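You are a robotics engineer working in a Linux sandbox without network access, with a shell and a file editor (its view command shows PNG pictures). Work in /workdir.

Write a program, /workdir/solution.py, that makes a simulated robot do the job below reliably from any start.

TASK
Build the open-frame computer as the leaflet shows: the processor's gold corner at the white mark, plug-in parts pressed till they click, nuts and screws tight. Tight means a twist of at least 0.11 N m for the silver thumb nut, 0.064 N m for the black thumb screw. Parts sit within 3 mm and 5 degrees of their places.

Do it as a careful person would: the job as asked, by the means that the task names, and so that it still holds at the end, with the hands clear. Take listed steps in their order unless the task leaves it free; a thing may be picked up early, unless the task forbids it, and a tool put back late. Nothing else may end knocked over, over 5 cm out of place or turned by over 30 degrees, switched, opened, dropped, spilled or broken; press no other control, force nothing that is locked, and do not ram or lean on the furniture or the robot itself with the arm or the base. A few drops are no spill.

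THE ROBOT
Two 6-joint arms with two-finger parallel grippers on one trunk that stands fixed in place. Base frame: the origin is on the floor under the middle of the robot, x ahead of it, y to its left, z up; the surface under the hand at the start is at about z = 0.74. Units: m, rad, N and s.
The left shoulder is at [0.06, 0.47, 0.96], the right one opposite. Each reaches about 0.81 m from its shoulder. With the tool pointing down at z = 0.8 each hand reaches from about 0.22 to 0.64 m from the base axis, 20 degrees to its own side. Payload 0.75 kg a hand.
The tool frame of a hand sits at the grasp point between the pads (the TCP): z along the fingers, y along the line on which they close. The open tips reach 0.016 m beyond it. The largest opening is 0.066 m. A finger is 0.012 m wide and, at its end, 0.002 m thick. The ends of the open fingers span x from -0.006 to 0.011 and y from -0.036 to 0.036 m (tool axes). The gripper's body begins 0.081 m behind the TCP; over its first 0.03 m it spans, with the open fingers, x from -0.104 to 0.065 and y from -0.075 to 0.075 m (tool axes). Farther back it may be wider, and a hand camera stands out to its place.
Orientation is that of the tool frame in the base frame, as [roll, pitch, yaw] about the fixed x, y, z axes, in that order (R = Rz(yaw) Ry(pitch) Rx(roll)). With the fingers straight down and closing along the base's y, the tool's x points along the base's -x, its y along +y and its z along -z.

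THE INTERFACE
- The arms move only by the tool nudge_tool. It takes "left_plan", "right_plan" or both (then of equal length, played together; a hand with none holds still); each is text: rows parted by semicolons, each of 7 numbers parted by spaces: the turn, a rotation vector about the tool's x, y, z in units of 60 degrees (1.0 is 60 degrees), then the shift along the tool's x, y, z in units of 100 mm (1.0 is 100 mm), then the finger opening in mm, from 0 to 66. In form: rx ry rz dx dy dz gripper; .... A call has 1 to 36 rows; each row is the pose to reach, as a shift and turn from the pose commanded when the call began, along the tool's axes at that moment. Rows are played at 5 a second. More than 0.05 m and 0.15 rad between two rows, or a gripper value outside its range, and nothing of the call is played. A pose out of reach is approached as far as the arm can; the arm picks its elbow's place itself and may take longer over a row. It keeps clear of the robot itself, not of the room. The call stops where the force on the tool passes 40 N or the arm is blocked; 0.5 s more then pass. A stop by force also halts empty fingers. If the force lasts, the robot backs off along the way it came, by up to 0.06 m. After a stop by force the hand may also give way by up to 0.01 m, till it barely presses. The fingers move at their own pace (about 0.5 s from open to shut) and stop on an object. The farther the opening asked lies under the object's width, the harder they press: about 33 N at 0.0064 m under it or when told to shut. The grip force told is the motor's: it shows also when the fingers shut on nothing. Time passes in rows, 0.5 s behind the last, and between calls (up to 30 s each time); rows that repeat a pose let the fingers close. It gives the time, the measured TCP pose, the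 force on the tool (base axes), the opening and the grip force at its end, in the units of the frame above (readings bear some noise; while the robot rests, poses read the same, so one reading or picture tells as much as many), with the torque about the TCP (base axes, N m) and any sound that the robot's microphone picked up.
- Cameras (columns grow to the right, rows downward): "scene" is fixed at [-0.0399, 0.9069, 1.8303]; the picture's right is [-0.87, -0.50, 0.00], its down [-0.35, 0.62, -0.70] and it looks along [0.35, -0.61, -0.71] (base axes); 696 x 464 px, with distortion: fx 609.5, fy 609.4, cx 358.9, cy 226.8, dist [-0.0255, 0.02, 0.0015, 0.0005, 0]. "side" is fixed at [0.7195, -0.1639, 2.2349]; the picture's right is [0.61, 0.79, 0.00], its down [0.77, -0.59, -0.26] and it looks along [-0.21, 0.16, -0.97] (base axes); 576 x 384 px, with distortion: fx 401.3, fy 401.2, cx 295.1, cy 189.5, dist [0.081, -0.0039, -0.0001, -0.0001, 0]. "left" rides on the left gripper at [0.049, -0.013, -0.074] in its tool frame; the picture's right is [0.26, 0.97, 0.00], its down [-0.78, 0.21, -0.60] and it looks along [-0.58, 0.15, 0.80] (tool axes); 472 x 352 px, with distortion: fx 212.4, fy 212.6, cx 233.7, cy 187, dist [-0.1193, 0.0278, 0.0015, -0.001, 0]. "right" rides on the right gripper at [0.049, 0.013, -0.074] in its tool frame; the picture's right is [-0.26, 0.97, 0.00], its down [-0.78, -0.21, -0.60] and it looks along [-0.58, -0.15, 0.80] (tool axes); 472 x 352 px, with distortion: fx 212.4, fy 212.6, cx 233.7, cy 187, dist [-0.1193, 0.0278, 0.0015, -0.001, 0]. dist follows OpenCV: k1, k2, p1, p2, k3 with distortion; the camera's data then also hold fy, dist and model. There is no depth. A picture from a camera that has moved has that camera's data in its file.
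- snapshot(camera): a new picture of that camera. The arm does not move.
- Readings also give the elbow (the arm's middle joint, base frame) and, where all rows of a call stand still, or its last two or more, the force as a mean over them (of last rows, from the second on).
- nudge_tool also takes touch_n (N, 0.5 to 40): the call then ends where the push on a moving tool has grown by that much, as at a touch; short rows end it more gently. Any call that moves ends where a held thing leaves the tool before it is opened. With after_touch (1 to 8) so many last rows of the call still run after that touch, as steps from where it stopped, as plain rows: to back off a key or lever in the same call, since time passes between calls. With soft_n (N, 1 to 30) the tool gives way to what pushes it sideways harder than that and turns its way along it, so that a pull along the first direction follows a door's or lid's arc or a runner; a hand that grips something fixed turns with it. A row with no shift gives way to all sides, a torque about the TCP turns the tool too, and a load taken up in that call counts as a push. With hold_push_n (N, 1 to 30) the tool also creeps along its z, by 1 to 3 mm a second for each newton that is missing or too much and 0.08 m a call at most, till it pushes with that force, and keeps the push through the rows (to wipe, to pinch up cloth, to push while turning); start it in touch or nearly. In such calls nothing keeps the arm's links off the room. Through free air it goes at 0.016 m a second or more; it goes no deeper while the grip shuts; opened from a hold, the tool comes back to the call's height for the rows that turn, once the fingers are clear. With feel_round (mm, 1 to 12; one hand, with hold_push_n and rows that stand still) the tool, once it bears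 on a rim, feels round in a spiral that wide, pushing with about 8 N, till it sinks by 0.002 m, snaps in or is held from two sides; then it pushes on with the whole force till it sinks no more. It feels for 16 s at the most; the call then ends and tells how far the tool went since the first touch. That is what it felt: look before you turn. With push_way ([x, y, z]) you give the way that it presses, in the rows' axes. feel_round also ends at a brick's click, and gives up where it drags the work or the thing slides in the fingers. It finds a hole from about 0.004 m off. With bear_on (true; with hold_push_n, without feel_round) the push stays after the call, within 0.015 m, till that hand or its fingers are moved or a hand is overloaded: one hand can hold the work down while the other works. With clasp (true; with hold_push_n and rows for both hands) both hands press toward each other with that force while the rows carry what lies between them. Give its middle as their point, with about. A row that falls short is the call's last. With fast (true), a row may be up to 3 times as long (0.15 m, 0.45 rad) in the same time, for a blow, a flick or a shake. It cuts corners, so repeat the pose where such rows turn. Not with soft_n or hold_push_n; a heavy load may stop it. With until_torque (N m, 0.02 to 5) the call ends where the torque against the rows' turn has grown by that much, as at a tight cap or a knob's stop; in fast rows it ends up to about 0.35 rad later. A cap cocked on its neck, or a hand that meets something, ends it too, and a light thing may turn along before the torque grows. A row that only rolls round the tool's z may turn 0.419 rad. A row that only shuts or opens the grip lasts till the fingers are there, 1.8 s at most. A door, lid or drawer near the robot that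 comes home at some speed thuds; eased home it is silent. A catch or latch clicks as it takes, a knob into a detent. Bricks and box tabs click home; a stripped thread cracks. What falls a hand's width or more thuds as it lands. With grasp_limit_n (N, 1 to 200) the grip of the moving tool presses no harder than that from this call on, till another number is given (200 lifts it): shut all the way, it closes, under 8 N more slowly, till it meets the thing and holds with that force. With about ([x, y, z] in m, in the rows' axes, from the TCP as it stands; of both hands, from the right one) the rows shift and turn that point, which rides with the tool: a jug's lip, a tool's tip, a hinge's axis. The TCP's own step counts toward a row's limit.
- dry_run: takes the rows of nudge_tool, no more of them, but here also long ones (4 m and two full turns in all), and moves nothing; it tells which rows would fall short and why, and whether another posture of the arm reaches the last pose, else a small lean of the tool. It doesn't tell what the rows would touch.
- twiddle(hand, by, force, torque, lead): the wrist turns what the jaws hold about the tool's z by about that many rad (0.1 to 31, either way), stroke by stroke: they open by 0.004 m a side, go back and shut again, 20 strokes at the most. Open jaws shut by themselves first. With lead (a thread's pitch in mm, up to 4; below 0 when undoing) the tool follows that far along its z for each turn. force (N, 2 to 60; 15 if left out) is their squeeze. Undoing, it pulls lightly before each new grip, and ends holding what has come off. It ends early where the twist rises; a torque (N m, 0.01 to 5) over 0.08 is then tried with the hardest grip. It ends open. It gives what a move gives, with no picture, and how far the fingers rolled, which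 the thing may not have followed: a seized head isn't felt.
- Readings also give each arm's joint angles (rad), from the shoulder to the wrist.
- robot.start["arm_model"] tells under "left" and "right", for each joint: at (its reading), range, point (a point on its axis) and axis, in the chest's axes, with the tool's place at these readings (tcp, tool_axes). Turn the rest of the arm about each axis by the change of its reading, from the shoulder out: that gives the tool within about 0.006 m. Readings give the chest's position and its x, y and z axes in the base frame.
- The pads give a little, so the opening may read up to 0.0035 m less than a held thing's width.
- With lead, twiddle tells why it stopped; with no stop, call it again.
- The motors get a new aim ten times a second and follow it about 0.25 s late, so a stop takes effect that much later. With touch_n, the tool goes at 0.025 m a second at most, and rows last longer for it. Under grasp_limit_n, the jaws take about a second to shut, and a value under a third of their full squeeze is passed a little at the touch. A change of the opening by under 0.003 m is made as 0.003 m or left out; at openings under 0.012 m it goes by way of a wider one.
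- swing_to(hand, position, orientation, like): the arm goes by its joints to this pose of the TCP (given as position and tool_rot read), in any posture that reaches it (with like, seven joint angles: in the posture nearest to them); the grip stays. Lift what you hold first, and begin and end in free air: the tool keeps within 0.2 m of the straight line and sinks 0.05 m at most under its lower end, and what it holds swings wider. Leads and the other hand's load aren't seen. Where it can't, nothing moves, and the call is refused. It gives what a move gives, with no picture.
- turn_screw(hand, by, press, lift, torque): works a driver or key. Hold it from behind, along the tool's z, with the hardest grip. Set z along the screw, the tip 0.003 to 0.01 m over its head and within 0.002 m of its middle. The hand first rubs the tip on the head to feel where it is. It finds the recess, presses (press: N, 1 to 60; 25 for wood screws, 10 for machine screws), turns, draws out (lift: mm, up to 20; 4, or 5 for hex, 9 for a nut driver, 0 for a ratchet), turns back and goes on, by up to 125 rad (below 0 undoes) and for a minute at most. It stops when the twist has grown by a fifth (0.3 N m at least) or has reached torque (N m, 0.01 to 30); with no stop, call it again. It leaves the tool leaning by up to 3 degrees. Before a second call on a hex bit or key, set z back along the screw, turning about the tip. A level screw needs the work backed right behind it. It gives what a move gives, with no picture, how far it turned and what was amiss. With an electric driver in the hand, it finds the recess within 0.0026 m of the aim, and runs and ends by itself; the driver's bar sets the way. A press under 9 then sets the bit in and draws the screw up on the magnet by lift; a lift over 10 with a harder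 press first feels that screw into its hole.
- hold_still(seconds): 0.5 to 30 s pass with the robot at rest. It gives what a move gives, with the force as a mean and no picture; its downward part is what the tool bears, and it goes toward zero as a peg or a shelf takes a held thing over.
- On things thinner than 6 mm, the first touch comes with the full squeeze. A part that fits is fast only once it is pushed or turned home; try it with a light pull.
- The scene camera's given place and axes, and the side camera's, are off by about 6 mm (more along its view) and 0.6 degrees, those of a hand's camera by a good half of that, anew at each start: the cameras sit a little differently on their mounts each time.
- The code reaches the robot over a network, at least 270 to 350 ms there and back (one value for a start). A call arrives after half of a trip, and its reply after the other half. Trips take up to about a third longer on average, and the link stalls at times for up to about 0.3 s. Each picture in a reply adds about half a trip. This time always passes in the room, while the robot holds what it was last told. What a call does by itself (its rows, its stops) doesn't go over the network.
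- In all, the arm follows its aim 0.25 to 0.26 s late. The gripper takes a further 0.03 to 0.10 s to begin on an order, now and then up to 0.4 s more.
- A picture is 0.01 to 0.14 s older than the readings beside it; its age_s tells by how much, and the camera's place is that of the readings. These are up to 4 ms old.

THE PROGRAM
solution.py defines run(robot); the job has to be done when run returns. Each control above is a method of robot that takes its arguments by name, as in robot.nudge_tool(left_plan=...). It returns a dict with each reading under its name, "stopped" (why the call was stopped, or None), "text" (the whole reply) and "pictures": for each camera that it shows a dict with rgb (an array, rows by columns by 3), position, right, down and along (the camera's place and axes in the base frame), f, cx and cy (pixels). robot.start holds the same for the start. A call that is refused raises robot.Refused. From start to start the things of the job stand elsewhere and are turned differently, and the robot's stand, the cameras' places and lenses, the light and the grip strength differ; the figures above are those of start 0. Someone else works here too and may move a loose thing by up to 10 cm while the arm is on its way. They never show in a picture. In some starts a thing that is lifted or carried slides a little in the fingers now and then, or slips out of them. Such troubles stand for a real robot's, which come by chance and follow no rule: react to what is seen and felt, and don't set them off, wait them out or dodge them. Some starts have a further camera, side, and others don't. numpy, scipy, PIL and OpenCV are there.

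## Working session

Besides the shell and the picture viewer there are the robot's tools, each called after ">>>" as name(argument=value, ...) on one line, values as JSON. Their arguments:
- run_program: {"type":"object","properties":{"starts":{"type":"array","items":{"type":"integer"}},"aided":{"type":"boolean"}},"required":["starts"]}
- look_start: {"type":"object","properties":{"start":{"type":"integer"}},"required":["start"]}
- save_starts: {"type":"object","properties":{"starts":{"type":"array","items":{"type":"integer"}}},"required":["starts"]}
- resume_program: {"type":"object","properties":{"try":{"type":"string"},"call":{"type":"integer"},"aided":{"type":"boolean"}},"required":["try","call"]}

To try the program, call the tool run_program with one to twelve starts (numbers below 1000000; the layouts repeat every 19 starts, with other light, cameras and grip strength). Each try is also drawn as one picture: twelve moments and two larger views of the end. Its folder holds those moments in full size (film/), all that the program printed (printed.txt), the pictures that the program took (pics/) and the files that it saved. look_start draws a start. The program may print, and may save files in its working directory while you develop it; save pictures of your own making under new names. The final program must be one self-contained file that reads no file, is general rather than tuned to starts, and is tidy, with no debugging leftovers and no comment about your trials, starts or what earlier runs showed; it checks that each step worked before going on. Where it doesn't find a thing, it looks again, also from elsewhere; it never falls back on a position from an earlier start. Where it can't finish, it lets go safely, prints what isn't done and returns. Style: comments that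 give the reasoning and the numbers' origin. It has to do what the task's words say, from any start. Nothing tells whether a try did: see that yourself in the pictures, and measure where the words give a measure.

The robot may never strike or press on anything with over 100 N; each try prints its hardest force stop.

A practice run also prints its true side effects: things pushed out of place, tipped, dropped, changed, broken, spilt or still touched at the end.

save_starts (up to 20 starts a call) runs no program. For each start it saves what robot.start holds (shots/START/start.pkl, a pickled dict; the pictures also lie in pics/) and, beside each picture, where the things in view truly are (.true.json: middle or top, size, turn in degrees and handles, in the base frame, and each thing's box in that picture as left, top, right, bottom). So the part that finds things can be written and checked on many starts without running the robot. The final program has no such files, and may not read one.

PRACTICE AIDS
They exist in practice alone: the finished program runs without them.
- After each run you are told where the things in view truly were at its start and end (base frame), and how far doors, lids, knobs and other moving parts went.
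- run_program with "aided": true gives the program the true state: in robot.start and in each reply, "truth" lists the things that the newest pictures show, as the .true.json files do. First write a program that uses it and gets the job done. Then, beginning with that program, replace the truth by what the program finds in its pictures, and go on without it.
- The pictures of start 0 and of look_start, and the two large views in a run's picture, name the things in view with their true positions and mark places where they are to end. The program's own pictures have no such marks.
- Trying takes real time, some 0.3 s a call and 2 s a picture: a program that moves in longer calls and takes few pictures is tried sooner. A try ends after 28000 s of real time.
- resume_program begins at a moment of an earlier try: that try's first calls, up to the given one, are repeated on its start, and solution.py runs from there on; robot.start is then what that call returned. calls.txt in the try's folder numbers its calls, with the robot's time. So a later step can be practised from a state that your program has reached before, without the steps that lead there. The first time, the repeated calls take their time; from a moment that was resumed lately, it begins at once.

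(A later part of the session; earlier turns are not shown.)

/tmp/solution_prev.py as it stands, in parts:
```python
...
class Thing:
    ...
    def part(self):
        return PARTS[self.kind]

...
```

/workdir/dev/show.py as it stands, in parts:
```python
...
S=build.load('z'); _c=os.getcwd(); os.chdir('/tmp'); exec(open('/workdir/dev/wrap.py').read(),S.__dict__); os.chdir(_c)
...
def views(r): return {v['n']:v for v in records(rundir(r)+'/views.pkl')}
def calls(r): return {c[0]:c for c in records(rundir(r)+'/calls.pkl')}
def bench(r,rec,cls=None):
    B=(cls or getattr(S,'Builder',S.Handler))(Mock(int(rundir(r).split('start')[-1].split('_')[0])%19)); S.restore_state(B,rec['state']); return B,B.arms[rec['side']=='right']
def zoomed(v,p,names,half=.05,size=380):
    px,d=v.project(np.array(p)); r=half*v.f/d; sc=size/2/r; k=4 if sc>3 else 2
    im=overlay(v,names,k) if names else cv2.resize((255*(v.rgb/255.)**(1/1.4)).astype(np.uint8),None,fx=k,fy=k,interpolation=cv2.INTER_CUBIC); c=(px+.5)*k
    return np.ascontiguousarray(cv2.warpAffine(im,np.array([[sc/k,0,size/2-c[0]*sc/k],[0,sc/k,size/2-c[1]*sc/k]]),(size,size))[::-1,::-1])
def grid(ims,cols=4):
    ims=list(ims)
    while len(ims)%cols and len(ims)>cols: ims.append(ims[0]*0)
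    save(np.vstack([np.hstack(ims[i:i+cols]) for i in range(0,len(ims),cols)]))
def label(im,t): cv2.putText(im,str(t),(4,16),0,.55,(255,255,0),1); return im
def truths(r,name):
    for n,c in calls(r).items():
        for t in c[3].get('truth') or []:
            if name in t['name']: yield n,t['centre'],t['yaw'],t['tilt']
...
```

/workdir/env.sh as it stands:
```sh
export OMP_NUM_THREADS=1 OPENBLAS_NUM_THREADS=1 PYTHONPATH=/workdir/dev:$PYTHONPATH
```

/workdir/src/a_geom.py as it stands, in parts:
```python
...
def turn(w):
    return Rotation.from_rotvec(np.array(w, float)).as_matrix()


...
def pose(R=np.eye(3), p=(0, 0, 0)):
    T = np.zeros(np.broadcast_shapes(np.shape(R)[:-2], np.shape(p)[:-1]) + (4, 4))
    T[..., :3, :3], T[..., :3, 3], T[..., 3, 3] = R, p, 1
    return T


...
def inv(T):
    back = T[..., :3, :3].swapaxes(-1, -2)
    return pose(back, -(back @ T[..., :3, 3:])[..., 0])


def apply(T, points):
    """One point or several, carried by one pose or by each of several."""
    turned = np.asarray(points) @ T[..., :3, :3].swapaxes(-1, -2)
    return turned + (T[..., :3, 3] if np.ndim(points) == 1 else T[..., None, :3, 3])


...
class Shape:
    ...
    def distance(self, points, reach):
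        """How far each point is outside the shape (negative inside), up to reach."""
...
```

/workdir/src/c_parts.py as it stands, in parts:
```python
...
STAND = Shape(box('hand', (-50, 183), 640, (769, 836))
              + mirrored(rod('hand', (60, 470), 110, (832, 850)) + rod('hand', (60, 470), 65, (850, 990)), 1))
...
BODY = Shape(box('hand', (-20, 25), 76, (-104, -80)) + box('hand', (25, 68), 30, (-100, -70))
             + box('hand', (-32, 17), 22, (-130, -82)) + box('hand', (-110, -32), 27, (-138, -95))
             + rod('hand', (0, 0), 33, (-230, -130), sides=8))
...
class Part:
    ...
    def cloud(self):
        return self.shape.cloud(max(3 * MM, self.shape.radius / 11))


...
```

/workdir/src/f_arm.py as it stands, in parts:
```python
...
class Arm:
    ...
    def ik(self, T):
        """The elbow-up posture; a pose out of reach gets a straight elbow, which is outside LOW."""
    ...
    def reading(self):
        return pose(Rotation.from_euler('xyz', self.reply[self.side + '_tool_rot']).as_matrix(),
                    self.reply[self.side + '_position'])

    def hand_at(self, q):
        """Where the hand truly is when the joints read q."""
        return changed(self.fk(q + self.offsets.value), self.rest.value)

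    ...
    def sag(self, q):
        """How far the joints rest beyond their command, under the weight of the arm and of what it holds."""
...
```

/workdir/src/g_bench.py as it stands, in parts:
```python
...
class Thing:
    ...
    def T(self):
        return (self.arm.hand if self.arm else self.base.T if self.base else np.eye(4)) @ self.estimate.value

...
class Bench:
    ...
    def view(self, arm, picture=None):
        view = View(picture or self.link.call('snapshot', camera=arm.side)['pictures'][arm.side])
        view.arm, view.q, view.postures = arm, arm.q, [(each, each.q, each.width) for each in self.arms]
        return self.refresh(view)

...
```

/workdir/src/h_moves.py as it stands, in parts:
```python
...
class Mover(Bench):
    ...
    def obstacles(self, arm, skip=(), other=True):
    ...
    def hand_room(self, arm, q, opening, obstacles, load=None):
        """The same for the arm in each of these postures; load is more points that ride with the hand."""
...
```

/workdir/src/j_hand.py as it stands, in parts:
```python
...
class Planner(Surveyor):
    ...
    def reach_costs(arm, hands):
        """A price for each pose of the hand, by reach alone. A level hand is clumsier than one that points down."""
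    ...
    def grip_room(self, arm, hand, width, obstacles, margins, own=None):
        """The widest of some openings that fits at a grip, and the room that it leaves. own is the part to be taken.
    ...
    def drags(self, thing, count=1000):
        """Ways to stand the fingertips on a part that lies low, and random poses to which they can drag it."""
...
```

```bash
cd /workdir; for s in 154 166 169; do echo == $s; grep -E "LEG|drag|TROUBLE|confirm|again|blocked|TRAY|TOOK|shut|as other|inspect" runs/029_start$s/log.txt | grep -v "as other" | cut -c1-140 | head -24; done; grep -h TOOK runs/029_start*/log.txt; tail -n +130 runs/029_start152/log.txt | grep -E "LEG|drag|TROUBLE|blocked|TRAY|TOOK|shut|swing" | cut -c1-150
```

```text
== 154
37 111 inspect screw 1 0.49 0.407 [289.5 -377.3 752.6] [1 0 0]
39 117 inspect screw 1 0.545 0.412 [289.5 -377.3 752.5] [1 0 0]
41 123 inspect screw 1 0.529 0.352 [290.2 -376.6 752.5] [1 0 0]
41 123 LEG screw 1 right 4.32 True [-0.252 -0.006 -0.968] [-0.002 0.966 -0.258] [0.464 -0.179 0.862] [0.001 -0.001 1] True 
43 131 confirm screw 1 0.495
48 140 shut 12.4 14
122 350 TOOK screw 1 258 real 579 cpu 59.6
130 371 inspect screw 2 0.6 0.488 [266.9 -412 746.7] [-0.309 0.951 0]
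132 376 inspect screw 2 0.692 0.411 [266.9 -411.3 746.7] [-0.309 0.951 0]
132 376 LEG screw 2 right 13.7 False [-0.331 -0.191 -0.924] [-0.331 -0.191 -0.924] [0.261 -0.444 0.746] [-1 0 -0.001] True DRAG
134 411 confirm screw 2 0.674
140 424 drag [0.7 0.2 -1.1] [-2.1 -1.1 -0.8] [-11.9 -17.2 -0.3] -0.038
141 427 dragged [-14.4 -17.3 -1.8] 0.0366 [0.3 1.5 -3.1]
145 433 inspect screw 2 0.156 0.0956 [257.3 -421.4 746.7] [0.105 -0.995 0]
154 455 inspect screw 2 0.39 0.375 [257.9 -416.5 746.7] [-0.5 0.866 0]
156 461 inspect screw 2 0.458 0.347 [257.2 -416.5 746.7] [-0.5 0.866 0]
158 464 inspect screw 2 0.468 0.317 [257.2 -416.5 746.7] [-0.5 0.866 0]
158 464 LEG screw 2 right 9.08 False [-0.165 0.346 -0.924] [-0.217 0.315 -0.924] [0.331 -0.298 0.753] [-1 0 0] True 
160 484 confirm screw 2 0.615
165 493 shut 12.6 14
178 515 inspect screw 2 0.614 0.51 [322.5 -285.4 752.5] [-0.669 0.743 0]
180 521 inspect screw 2 0.685 0.438 [323.2 -284.7 752.5] [-0.5 0.866 0]
180 521 LEG screw 2 right 2.44 True [0.278 -0.431 -0.858] [0.226 0.838 -0.497] [0.525 -0.179 0.862] [0.003 -0.001 1] True 
182 526 confirm screw 2 0.676
== 166
32 97 inspect screw 1 0.486 0.482 [277.6 -327.1 752.3] [1 0 0]
34 101 inspect screw 1 0.619 0.457 [275.5 -329.2 752.4] [-0.309 -0.951 0]
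36 108 inspect screw 1 0.711 0.473 [275.5 -329.2 752.3] [-0.309 -0.951 0]
36 108 LEG screw 1 right 9.96 False [-0.259 0 -0.966] [-0.259 0 -0.966] [0.272 -0.29 0.753] [-1 0 -0.015] True DRAG
38 124 confirm screw 1 0.633
43 134 drag [-1 0.3 -0.9] [0 -1.4 2.1] [-9 23.3 -0.2] -0.0705
44 138 dragged [-10.4 21.8 -1.1] 0.0183 [0.4 -0.6 0.9]
48 146 inspect screw 1 0.344 0.236 [269.4 -308.7 752.4] [-0.309 0.951 0]
50 153 inspect screw 1 0.183 0.0859 [268.7 -302.4 752.4] [-0.309 0.951 0]
59 173 inspect screw 1 0.487 0.484 [296.1 -285 763] [-1 0 0]
61 178 inspect screw 1 0.451 0.39 [296.8 -283.6 763.9] [0 0 1]
63 184 inspect screw 1 0.573 0.461 [296.8 -283.6 763.9] [0 0 1]
65 190 inspect screw 1 0.583 0.439 [296.8 -283.6 763.8] [0 0 1]
65 190 LEG screw 1 right 0.854 True [-0.228 -0.138 -0.964] [0.257 0 -0.966] [0.454 -0.084 0.862] [-0.001 -0.003 1] True 
67 198 confirm screw 1 0.708
72 207 shut 12.6 14
151 417 TOOK screw 1 341 real 703 cpu 76.5
159 441 inspect screw 2 0.296 0.219 [204.9 -290.7 746.7] [1 0 0]
161 445 inspect screw 2 0.102 0.0976 [198.6 -287.9 746.7] [0.309 0.951 0]
163 448 inspect screw 2 0.596 0.495 [267.1 -326.6 752.2] [-0.5 -0.866 0]
165 453 inspect screw 2 0.5 0.429 [268.5 -325.2 752.2] [-0.5 -0.866 0]
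167 459 inspect screw 2 0.636 0.397 [267.8 -325.9 752.2] [-0.5 -0.866 0]
167 459 LEG screw 2 right 8.85 False [-0.104 -0.2 -0.974] [-0.111 0.234 -0.966] [0.319 -0.212 0.752] [-1 0 0] True 
169 477 confirm screw 2 0.561
== 169
30 94 inspect screw 1 0.738 0.501 [231.7 -355.6 752.5] [-0.669 0.743 0]
32 100 inspect screw 1 0.633 0.438 [231.7 -355.6 752.5] [-0.669 0.743 0]
34 107 inspect screw 1 0.659 0.378 [231.7 -355.6 752.5] [-0.669 0.743 0]
34 107 LEG screw 1 right 8.62 False [-0.515 0.473 -0.715] [-0.252 0.661 -0.707] [0.308 -0.343 0.753] [-1 0 0] True 
36 126 confirm screw 1 0.843
42 138 shut 12.7 14
55 162 inspect screw 1 0.649 0.421 [301 -328.4 752.5] [-0.309 0.951 0]
57 170 inspect screw 1 0.723 0.347 [301 -328.4 752.5] [-0.309 0.951 0]
57 170 LEG screw 1 right 2.22 True [0.179 -0.477 -0.861] [-0.222 0.837 -0.499] [0.407 -0.079 0.862] [0.001 -0.001 1] True 
59 176 confirm screw 1 0.926
65 188 shut 12.4 14
170 487 TOOK screw 1 417 real 841 cpu 68.5
178 507 inspect screw 2 0.539 0.217 [226.5 -290.8 752.6] [-0.5 0.866 0]
180 517 inspect screw 2 0.604 0.274 [227.2 -290.8 752.7] [-0.5 0.866 0]
180 517 TROUBLE screw 2 no way to take the screw to its place
190 568 inspect screw 2 0.494 0.203 [226.4 -290.8 752.6] [-0.5 0.866 0]
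192 577 inspect screw 2 0.599 0.271 [227.1 -290.8 752.6] [-0.5 0.866 0]
192 577 TROUBLE screw 2 no way to take the screw to its place
202 628 inspect screw 2 0.494 0.225 [226.4 -290.8 752.6] [-0.5 0.866 0]
204 637 inspect screw 2 0.601 0.289 [227.1 -290.8 752.6] [-0.5 0.866 0]
204 637 TROUBLE screw 2 no way to take the screw to its place
214 688 inspect screw 2 0.51 0.223 [226.4 -290.8 752.6] [-0.5 0.866 0]
216 698 inspect screw 2 0.585 0.303 [227.1 -290.8 752.6] [-0.5 0.866 0]
216 698 LEG screw 2 right 15 False [-0.129 -0.224 -0.966] [-0.129 -0.224 -0.966] [0.239 -0.275 0.752] [-1 0 0.024] True DRAG
269 714 TOOK graphics card 636 real 1.17e+03 cpu 163
122 350 TOOK screw 1 258 real 579 cpu 59.6
270 759 TOOK screw 2 408 real 1.22e+03 cpu 131
186 515 TOOK graphics card 442 real 832 cpu 159
144 448 TOOK graphics card 376 real 764 cpu 154
151 417 TOOK screw 1 341 real 703 cpu 76.5
289 762 TOOK screw 2 346 real 1.26e+03 cpu 111
170 487 TOOK screw 1 417 real 841 cpu 68.5
317 1113 TOOK screw 2 626 real 2.47e+03 cpu 1.16e+03
161 443 LEG graphics card right 8.38 False [-0.085 -0.019 -0.996] [0.065 0.001 -0.998] [0.375 -0.555 0.816] [0 -1 0] False 
170 473 blocked [-9.2 0.3 -9.3] [9 0.8 11.1]
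171 474 TROUBLE graphics card something is in the way of the hand
177 484 TRAY True [-0.243 -0.426 0.631 -0.033 0.036 -0.037]
181 494 LEG graphics card right 14.4 False [0.166 0.422 -0.891] [0.166 0.422 -0.891] [0.669 -0.248 0.742] [0.995 -0.017 0.095] True DRAG
191 528 drag [1.6 0.2 2.6] [-3.5 -0.7 17.5] [15.6 -3.3 1.4] -0.00729
192 532 dragged [13 1.6 -1] 0.553 [1.9 1.9 15.6]
199 545 LEG graphics card right 8.95 False [-0.095 -0.007 -0.995] [0.064 0.014 -0.998] [0.409 -0.597 0.816] [0 -1 0] False 
208 569 shut 1.9 1.5
211 575 swing 0.66@-37 0.66@-35 0.65@-39 0.27@-75 0.27@-69 0.08@-90
211 575 LEG graphics card right 5.24 False [0 0.002 -1] [-0.492 -0.185 -0.851] [0.376 -0.557 0.816] [0 -1 0] True 
215 590 swing 0.53@0 0.53@0 0.52@0 0.40@2 0.54@1 0.45@0
219 594 swing 0.53@0 0.53@0 0.52@0 0.04@-12 0.51@0 0.51@-0
222 600 swing 0.54@-0 0.54@-0 0.54@-0 0.54@-0 0.54@-0 0.56@-0
226 608 LEG graphics card right 1.41 True [0.32 -0.794 -0.517] [-0.006 0.501 -0.865] [0.445 -0.017 0.759] [0.002 0.001 1] True 
236 636 shut 36.5 36.6
269 714 TOOK graphics card 636 real 1.17e+03 cpu 163
```

```bash
cd /workdir; sed -n '/^74 212 shut/,/^105 302/p' runs/029_start165/log.txt | cut -c1-190
```

```text
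74 212 shut 4.4 1.5
77 219 swing 0.49@-52 0.35@-62 0.18@-77 0.63@-38 0.65@-37 0.11@-87
77 219 lifted 1.8 [-66.4 0 -8.6 0 -36.5 -0]
77 219 LEG graphics card right 5.34 False [-0.018 -0.013 -1] [0.204 -0.502 -0.841] [0.537 -0.469 0.816] [0 -1 0] True 
82 238 swing 0.63@23 0.63@23 0.49@12 0.63@23 0.50@12 0.38@30
82 238 tilt 22.9 [17.4 -43 40.2]
84 244 fits []
84 244 settle [-1.9 0.8 -2.4] [-0.082 0.096 0.201]
86 244 swing 0.62@-0 0.62@-0 0.62@-0 0.55@-10 0.61@0 0.31@10
86 244 tilt 0.179 [2.2 -0.8 10.8]
89 250 swing 0.63@-0 0.63@-0 0.55@-10 0.63@-0 0.63@0 0.63@0
89 250 tilt 0.595 [0.1 -5.4 0.3]
93 258 confirm graphics card 0.483
93 258 LEG graphics card right 1.57 True [0.85 0.349 -0.394] [0.002 0.383 -0.924] [0.442 -0.019 0.759] [0.002 -0 1] True 
96 280   * nudge_tool stopped in row 19 (right hand): the force on the tool passed its limit at 40 N (the readings are from after the stop); the commanded pose is now the measured one stoppe
96 280 TROUBLE graphics card stopped in row 19 (right hand): the force on the tool passed its limit at 40 N (the readings are from after the stop); the commanded pose is now the measured one
105 302 again -0.06/-1.64
```

```bash
cd /workdir; . ./env.sh; cd dev; cat > t2.py <<'E'
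from show import *
np.set_printoptions(suppress=True,precision=3,linewidth=200)
r='29_165'; C=calls(r); V=views(r)
for n,c,y,t in truths(r,'graphics'):
    if 88<=n<=105: print(n,c,y,t)
B,arm=bench(r,V[93]); print(B.things['graphics card'].T, arm.q)
for n in range(92,99):
    c=C[n]; o=c[3]; print(n,c[1],[(k,v.count(';')+1) for k,v in c[2].items() if 'plan' in k],o.get('right_position'),o.get('right_contact_force'),o.get('right_joint angles'))
print([k for k in V if 88<k<106])
ims=[]
for n in (93,99,101,103):
    n=min(V,key=lambda k:abs(k-n)); ims.append(label(np.ascontiguousarray(V[n]['pic']['rgb'][::-1,::-1]),n))
grid(ims,2)
E
timeout 100 python3 t2.py; ls ../runs/029_start165/film
```

```text
88 [0.486, -0.479, 0.837] 115.0 90
89 [0.486, -0.479, 0.837] 114.0 90
90 [0.486, -0.48, 0.837] 104.0 90
91 [0.487, -0.48, 0.836] 113.0 90
92 [0.487, -0.48, 0.836] 113.0 90
93 [0.487, -0.48, 0.836] 113.0 90
94 [0.487, -0.48, 0.836] 113.0 90
95 [0.487, -0.48, 0.836] 113.0 90
96 [0.491, -0.531, 0.835] -91.0 90
97 [0.495, -0.602, 0.769] -91.0 102
98 [0.495, -0.602, 0.769] -91.0 102
99 [0.495, -0.602, 0.769] -91.0 102
100 [0.495, -0.602, 0.769] -91.0 102
101 [0.495, -0.602, 0.769] -91.0 102
102 [0.495, -0.602, 0.769] -91.0 102
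103 [0.495, -0.602, 0.769] -91.0 102
104 [0.495, -0.602, 0.769] -91.0 102
105 [0.495, -0.602, 0.769] -91.0 102
[[-0.375  0.002 -0.927  0.538]
 [ 0.927 -0.012 -0.375 -0.475]
 [-0.012 -1.     0.003  0.816]
 [ 0.     0.     0.     1.   ]] [ 0.052  0.038  1.782 -0.245  1.248 -1.817]
92 nudge_tool [('right_plan', 6)] [0.4396, -0.4962, 0.9895] [2.6, 0.4, 0.9] [0.052, 0.037, 0.0, 1.784, -0.246, 1.246, -1.817]
93 snapshot [] None None None
94 nudge_tool [('left_plan', 28)] [0.4386, -0.4965, 0.9888] [0.5, -0.8, 0.3] [0.052, 0.038, 0.0, 1.785, -0.246, 1.248, -1.813]
95 nudge_tool [('right_plan', 36)] [0.4051, -0.444, 0.9214] [4.8, -2.1, -1.9] [-0.414, 0.014, 0.0, 2.464, 1.464, 0.956, 0.18]
96 nudge_tool [('right_plan', 25)] [0.4199, -0.5145, 0.9238] [3.8, -4.0, -5.2] [-0.553, 0.058, 0.0, 2.594, 1.983, 0.976, 0.449]
97 nudge_tool [('left_plan', 1)] [0.4194, -0.5129, 0.9229] [4.0, -4.1, -6.8] [-0.55, 0.058, 0.0, 2.594, 1.979, 0.972, 0.452]
98 nudge_tool [('right_plan', 1)] [0.4194, -0.5128, 0.9229] [2.4, -3.6, -5.8] [-0.55, 0.058, 0.0, 2.594, 1.979, 0.972, 0.452]
[89, 93, 103, 105]
00_0s.png
01_24s.png
02_50s.png
03_69s.png
04_98s.png
05_123s.png
06_173s.png
07_211s.png
08_258s.png
09_325s.png
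10_394s.png
11_449s.png
```

View /tmp/a.png

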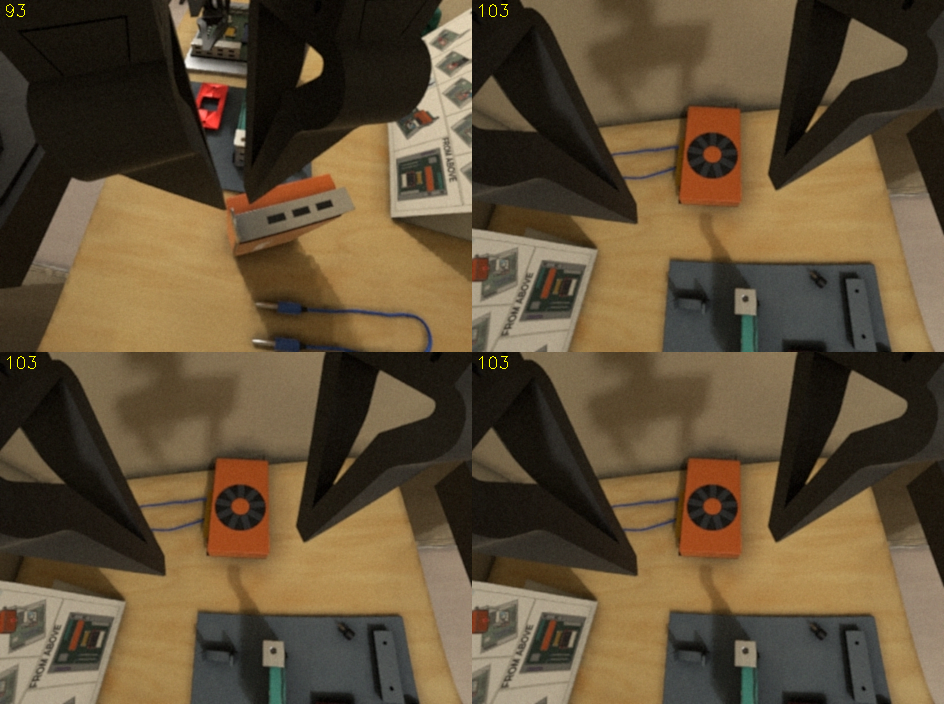

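```bash
cd /workdir; . ./env.sh; cd dev; cat > t3.py <<'E'
from show import *
np.set_printoptions(suppress=True,precision=3,linewidth=200)
r='29_165'; C=calls(r); V=views(r)
B,arm=bench(r,V[93]); th=B.things['graphics card']; cmd=arm.command; print(arm.width)
for n in (95,96):
    R=np.array([[float(x) for x in row.split()] for row in C[n][2]['right_plan'].split(';')]); T=cmd@S.pose(S.turn(R[:,:3]*np.pi/3),R[:,3:6]/10); cmd=T[-1]
    q=arm.ik(T); q=np.array([a+arm.sag(a) for a in q]); H=arm.hand_at(q)
    card=[(th.part.shape,th.T)]
    for k in range(0,len(q),2 if n==95 else 1):
        if n==96 or k>24: print(n,k+1,S.apply(H[k],S.TIP),q[k].round(2),*['%.0f'%(1e3*B.hand_room(arm,q[k:k+1],w,o)[0]) for w,o in ((arm.width,card),(.066,card),(.066,[]))])
E
timeout 100 python3 t3.py
```

```text
0.0106
95 27 [ 0.409 -0.414  0.927] [-0.33  0.01  2.34  1.14  1.01 -0.2 ] 17 17 17
95 29 [ 0.413 -0.42   0.928] [-0.35  0.    2.38  1.24  0.99 -0.09] 14 14 14
95 31 [ 0.417 -0.427  0.929] [-0.38  0.    2.41  1.33  0.98  0.01] 11 11 11
95 33 [ 0.42  -0.434  0.928] [-0.4   0.    2.44  1.4   0.97  0.09] 7 7 7
95 35 [ 0.421 -0.44   0.928] [-0.41  0.    2.46  1.45  0.96  0.15] 4 4 4
96 1 [ 0.423 -0.446  0.928] [-0.42  0.    2.48  1.5   0.95  0.21] 3 3 3
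96 2 [ 0.423 -0.45   0.927] [-0.43  0.    2.49  1.53  0.95  0.24] 3 3 3
96 3 [ 0.424 -0.453  0.927] [-0.44  0.    2.5   1.55  0.94  0.27] 3 3 3
96 4 [ 0.424 -0.457  0.927] [-0.44  0.    2.51  1.58  0.94  0.3 ] 3 3 3
96 5 [ 0.425 -0.46   0.926] [-0.45  0.    2.52  1.61  0.93  0.33] 4 4 4
96 6 [ 0.425 -0.464  0.926] [-0.46 -0.    2.53  1.63  0.93  0.36] 6 4 6
96 7 [ 0.425 -0.468  0.925] [-0.46 -0.    2.54  1.66  0.93  0.39] 5 2 5
96 8 [ 0.425 -0.472  0.924] [-0.47 -0.    2.55  1.68  0.92  0.42] 5 -0 5
96 9 [ 0.425 -0.476  0.924] [-0.48 -0.    2.56  1.71  0.92  0.45] 5 -0 5
96 10 [ 0.425 -0.48   0.923] [-0.49 -0.    2.57  1.73  0.91  0.48] 5 -0 5
96 11 [ 0.424 -0.484  0.922] [-0.49 -0.    2.58  1.76  0.91  0.51] 5 -0 5
96 12 [ 0.424 -0.488  0.921] [-0.5  -0.    2.59  1.79  0.9   0.54] 4 1 5
96 13 [ 0.423 -0.492  0.92 ] [-0.51 -0.    2.6   1.81  0.9   0.57] 3 4 6
96 14 [ 0.422 -0.497  0.919] [-0.51 -0.    2.61  1.84  0.9   0.6 ] 5 6 6
96 15 [ 0.421 -0.501  0.916] [-0.52  0.    2.62  1.86  0.89  0.63] 7 7 7
96 16 [ 0.421 -0.497  0.905] [-0.51  0.06  2.63  1.9   0.92  0.55] 7 7 7
96 17 [ 0.421 -0.498  0.894] [-0.51  0.1   2.63  1.93  0.94  0.5 ] 7 8 8
96 18 [ 0.422 -0.499  0.885] [-0.51  0.15  2.63  1.97  0.96  0.44] 7 7 7
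96 19 [ 0.422 -0.499  0.874] [-0.51  0.19  2.63  2.    0.97  0.39] 7 8 8
96 20 [ 0.429 -0.504  0.868] [-0.51  0.24  2.61  2.03  0.99  0.34] 3 5 5
96 21 [ 0.429 -0.504  0.858] [-0.51  0.29  2.61  2.05  1.01  0.29] 3 5 5
96 22 [ 0.43  -0.506  0.848] [-0.51  0.34  2.6   2.08  1.03  0.24] 2 4 4
96 23 [ 0.43  -0.506  0.838] [-0.51  0.38  2.6   2.1   1.06  0.2 ] 2 4 4
96 24 [ 0.43  -0.506  0.838] [-0.51  0.38  2.6   2.1   1.06  0.2 ] 2 4 4
96 25 [ 0.426 -0.504  0.838] [-0.51  0.37  2.61  2.09  1.05  0.21] 5 6 6
```

```bash
cd /workdir; . ./env.sh; cd dev; cat > t4.py <<'E'
from show import *
import collections,time
np.set_printoptions(suppress=True,precision=3,linewidth=200)
r='29_169'; V=views(r)
B,arm=bench(r,V[218]); th=B.things['screw 2']; print(th.found, th.T, th.centre, S.apply(S.inv(B.things['right tray'].T),th.centre))
th.tried=[]
grips,poses=B.drags(th); print(len(poses)); print((poses[:,:2,3]-th.T[:2,3])[:14].T*1e3)
obs=B.obstacles(arm,[th],other=False); names={id(t.part.shape):k for k,t in B.things.items()}
H=th.T@np.array([g.hand for g in grips]); c=B.reach_costs(arm,H); res=[]
for k in np.nonzero(np.isfinite(c))[0]: res.append((min(B.grip_room(arm,H[k],grips[k].width,obs,[m])[0] for m in (0,4)),k))
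for room,k in sorted(res)[::-1][:6]: print(k,'%.1f'%(room*1e3),c[k].round(1),H[k][:3,2],sorted((float(round(1e3*B.grip_room(arm,H[k],.011,[o],[0])[0],1)),names.get(id(o[0]),'stand')) for o in obs)[:2])
ims=[]
for n in (178,180,218,222):
    n=min(V,key=lambda k:abs(k-n)); B,arm=bench(r,V[n]); v=B.view(arm,V[n]['pic']); ims.append(label(zoomed(v,th.centre,['right tray'],.06,340),n))
grid(ims)
E
timeout 100 python3 t4.py; tail -n 60 ../runs/029_start169/log.txt | grep -E "LEG|drag|TROUBLE|blocked|settle" | cut -c1-150 | head -20
```

```text
True [[-0.011 -0.875 -0.484  0.236]
 [ 0.021 -0.484  0.875 -0.306]
 [-1.     0.     0.024  0.752]
 [ 0.     0.     0.     1.   ]] [ 0.227 -0.291  0.752] [-0.138 -0.04   0.013]
80
[[ -9.931  -3.69  -15.827  -2.54  -15.289  -2.081 -16.127  -9.927 -23.778  -7.775 -18.064 -16.805 -16.378  -9.578]
 [-11.549  29.526 -12.539 -19.605  -4.299 -16.191  -4.299  30.74   12.554 -14.275 -23.961 -14.888  14.683 -22.343]]
45 4.7 1.0 [ 0.131 -0.    -0.991] [(4.7, 'right tray'), (6.7, 'stand')]
75 4.7 0.3 [-0.259  0.    -0.966] [(4.7, 'right tray'), (9.6, 'sound card')]
63 4.6 0.5 [-0.131  0.    -0.991] [(4.6, 'right tray'), (12.5, 'stand')]
51 4.5 0.7 [-0.  0. -1.] [(4.5, 'right tray'), (5.0, 'stand')]
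60 2.9 1.1 [ 0.     0.131 -0.991] [(2.9, 'right tray'), (7.6, 'stand')]
72 2.9 1.3 [-0.     0.259 -0.966] [(2.9, 'right tray'), (7.5, 'stand')]
242 787 TROUBLE screw 2 no way to take the screw to its place
254 849 LEG screw 2 right 14.5 False [-0.224 -0.129 -0.966] [-0.224 -0.129 -0.966] [0.24 -0.274 0.752] [-1 0 0.004] True DRAG
258 886 settle [-0.8 -0.4 -1.7] [-0.547 0.301 0.197]
260 889 settle [0.424 0.272 0.958] [0.143 -0.295 -0.103]
261 892 settle [-0.7 0.4 1] [0.019 0.099 -0.076]
262 894 settle [0.531 -0.649 -0.949] [-0.012 -0.059 -0.043]
263 897 drag [0 -1.2 0.1] [-4.1 -1.6 2.4] [3 31.3 0.2] -0.259
264 901 dragged [4.1 31.9 0.2] -0.399 [-0.8 -3.1 1.5]
281 939 LEG screw 2 right 15 False [0 -0.259 -0.966] [0 -0.259 -0.966] [0.24 -0.279 0.752] [-1 0 0.007] True DRAG
284 976 blocked [1.6 -5 -33.8] [2.7 4.7 -4.4]
285 977 TROUBLE screw 2 something is in the way of the hand
297 1006 TROUBLE screw 2 no way to take the screw to its place
309 1067 LEG screw 2 right 14.8 False [-0.259 -0 -0.966] [-0.259 -0 -0.966] [0.24 -0.274 0.752] [-1 0 0.003] True DRAG
312 1105 blocked [3.6 -3.6 -34.5] [0.9 -0.9 -1.9]
313 1106 TROUBLE screw 2 something is in the way of the hand
```

View /tmp/a.png

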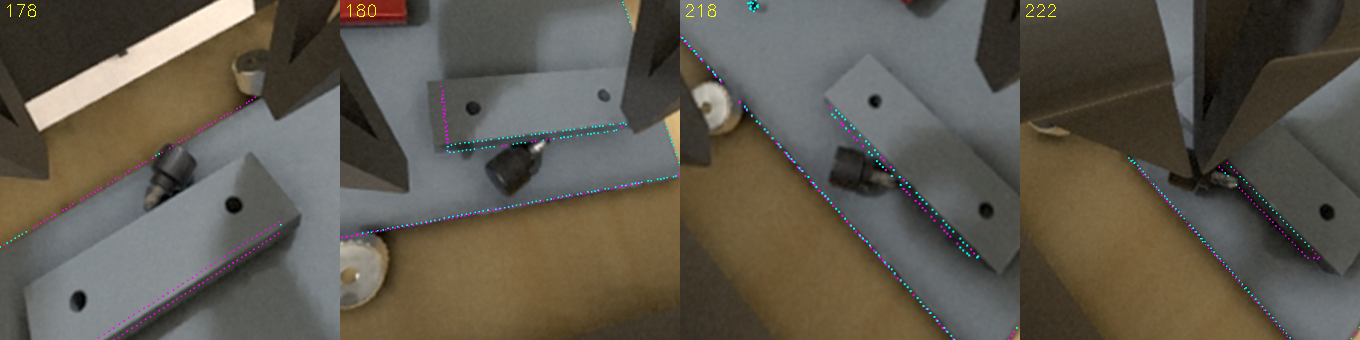

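```bash
cd /workdir; . ./env.sh; grep -h "  \* " runs/029_start169/log.txt | grep -v "torque against\|heard" | cut -c1-330 | tail -8; cd dev; cat > t5.py <<'E'
from show import *
np.set_printoptions(suppress=True,precision=3,linewidth=200)
r='29_169'; C=calls(r); V=views(r)
for n0,n1 in ((256,266),(283,285)):
  B,arm=bench(r,V[n0]); cmd=arm.command
  for n in range(n0+1,n1):
    c=C[n]; o=c[3]
    if 'right_plan' in c[2]:
        R=np.array([[float(x) for x in row.split()] for row in c[2]['right_plan'].split(';')]); T=cmd@S.pose(S.turn(R[:,:3]*np.pi/3),R[:,3:6]/10); cmd=T[-1]
        arm.reply=o; q=arm.ik(arm.reading()); qc=arm.ik(cmd)
        pts=S.apply(arm.reading(),S.BODY.cloud(.01)); pc=S.apply(cmd,S.BODY.cloud(.01))
        print(n,len(R),o['right_position'],o['right_contact_force'],'q',q.round(2),'off',(q-qc-arm.sag(q))*1e3//1,'gap',(1e3*S.STAND.distance(pts,.1).min()).round(),(1e3*S.STAND.distance(pc,.1).min()).round())
E
timeout 100 python3 t5.py
```

```text
137 406   * nudge_tool stopped in row 18 (right hand): the torque grew by the amount asked; the commanded pose is now the measured one stopped in row 18 (right hand): the torque grew by the amount asked; the commanded pose is now the measured one
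157 458   * nudge_tool stopped in row 11 (right hand): the torque grew by the amount asked; the commanded pose is now the measured one stopped in row 11 (right hand): the torque grew by the amount asked; the commanded pose is now the measured one
165 479   * nudge_tool stopped in row 17 (right hand): the torque grew by the amount asked; the commanded pose is now the measured one stopped in row 17 (right hand): the torque grew by the amount asked; the commanded pose is now the measured one
257 13 [0.2302, -0.2894, 0.7817] [0.4, -0.6, -1.0] q [0.77 0.29 2.3  0.09 0.81 0.14] off [-2. -6.  2.  1. -5. -3.] gap 23.0 26.0
259 7 [0.2291, -0.2898, 0.7801] [-0.9, 0.5, -2.5] q [0.77 0.3  2.3  0.08 0.82 0.14] off [-2.  0. -1.  2.  0. -6.] gap 22.0 26.0
261 7 [0.2302, -0.2899, 0.78] [3.6, 3.1, -2.5] q [0.77 0.3  2.3  0.08 0.82 0.14] off [-3.  3. -1. -1. -5. -6.] gap 21.0 26.0
262 7 [0.229, -0.2889, 0.782] [2.1, 2.8, -2.1] q [0.77 0.29 2.3  0.08 0.82 0.14] off [ 0. -2. -2.  2.  1. -5.] gap 24.0 26.0
263 10 [0.2296, -0.2908, 0.7762] [-4.1, -1.6, 2.4] q [0.77 0.31 2.3  0.08 0.8  0.14] off [-4. -8.  0.  0.  0. -7.] gap 18.0 20.0
264 16 [0.2338, -0.2591, 0.7764] [-0.8, -3.1, 1.5] q [0.82 0.36 2.21 0.11 0.84 0.18] off [-5. -8.  1. -4.  0. -3.] gap 21.0 21.0
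265 7 [0.234, -0.2595, 0.7765] [1.4, 1.2, -3.2] q [0.82 0.36 2.2  0.1  0.85 0.19] off [-2.  2. -4. -2.  5. -2.] gap 21.0 23.0
284 13 [0.2254, -0.2829, 0.8149] [2.7, 4.7, -4.4] q [ 0.96  0.17  2.32 -0.18  0.89 -0.5 ] off [   4. -108.  -21.   44.  113.  -28.] gap 42.0 15.0
```

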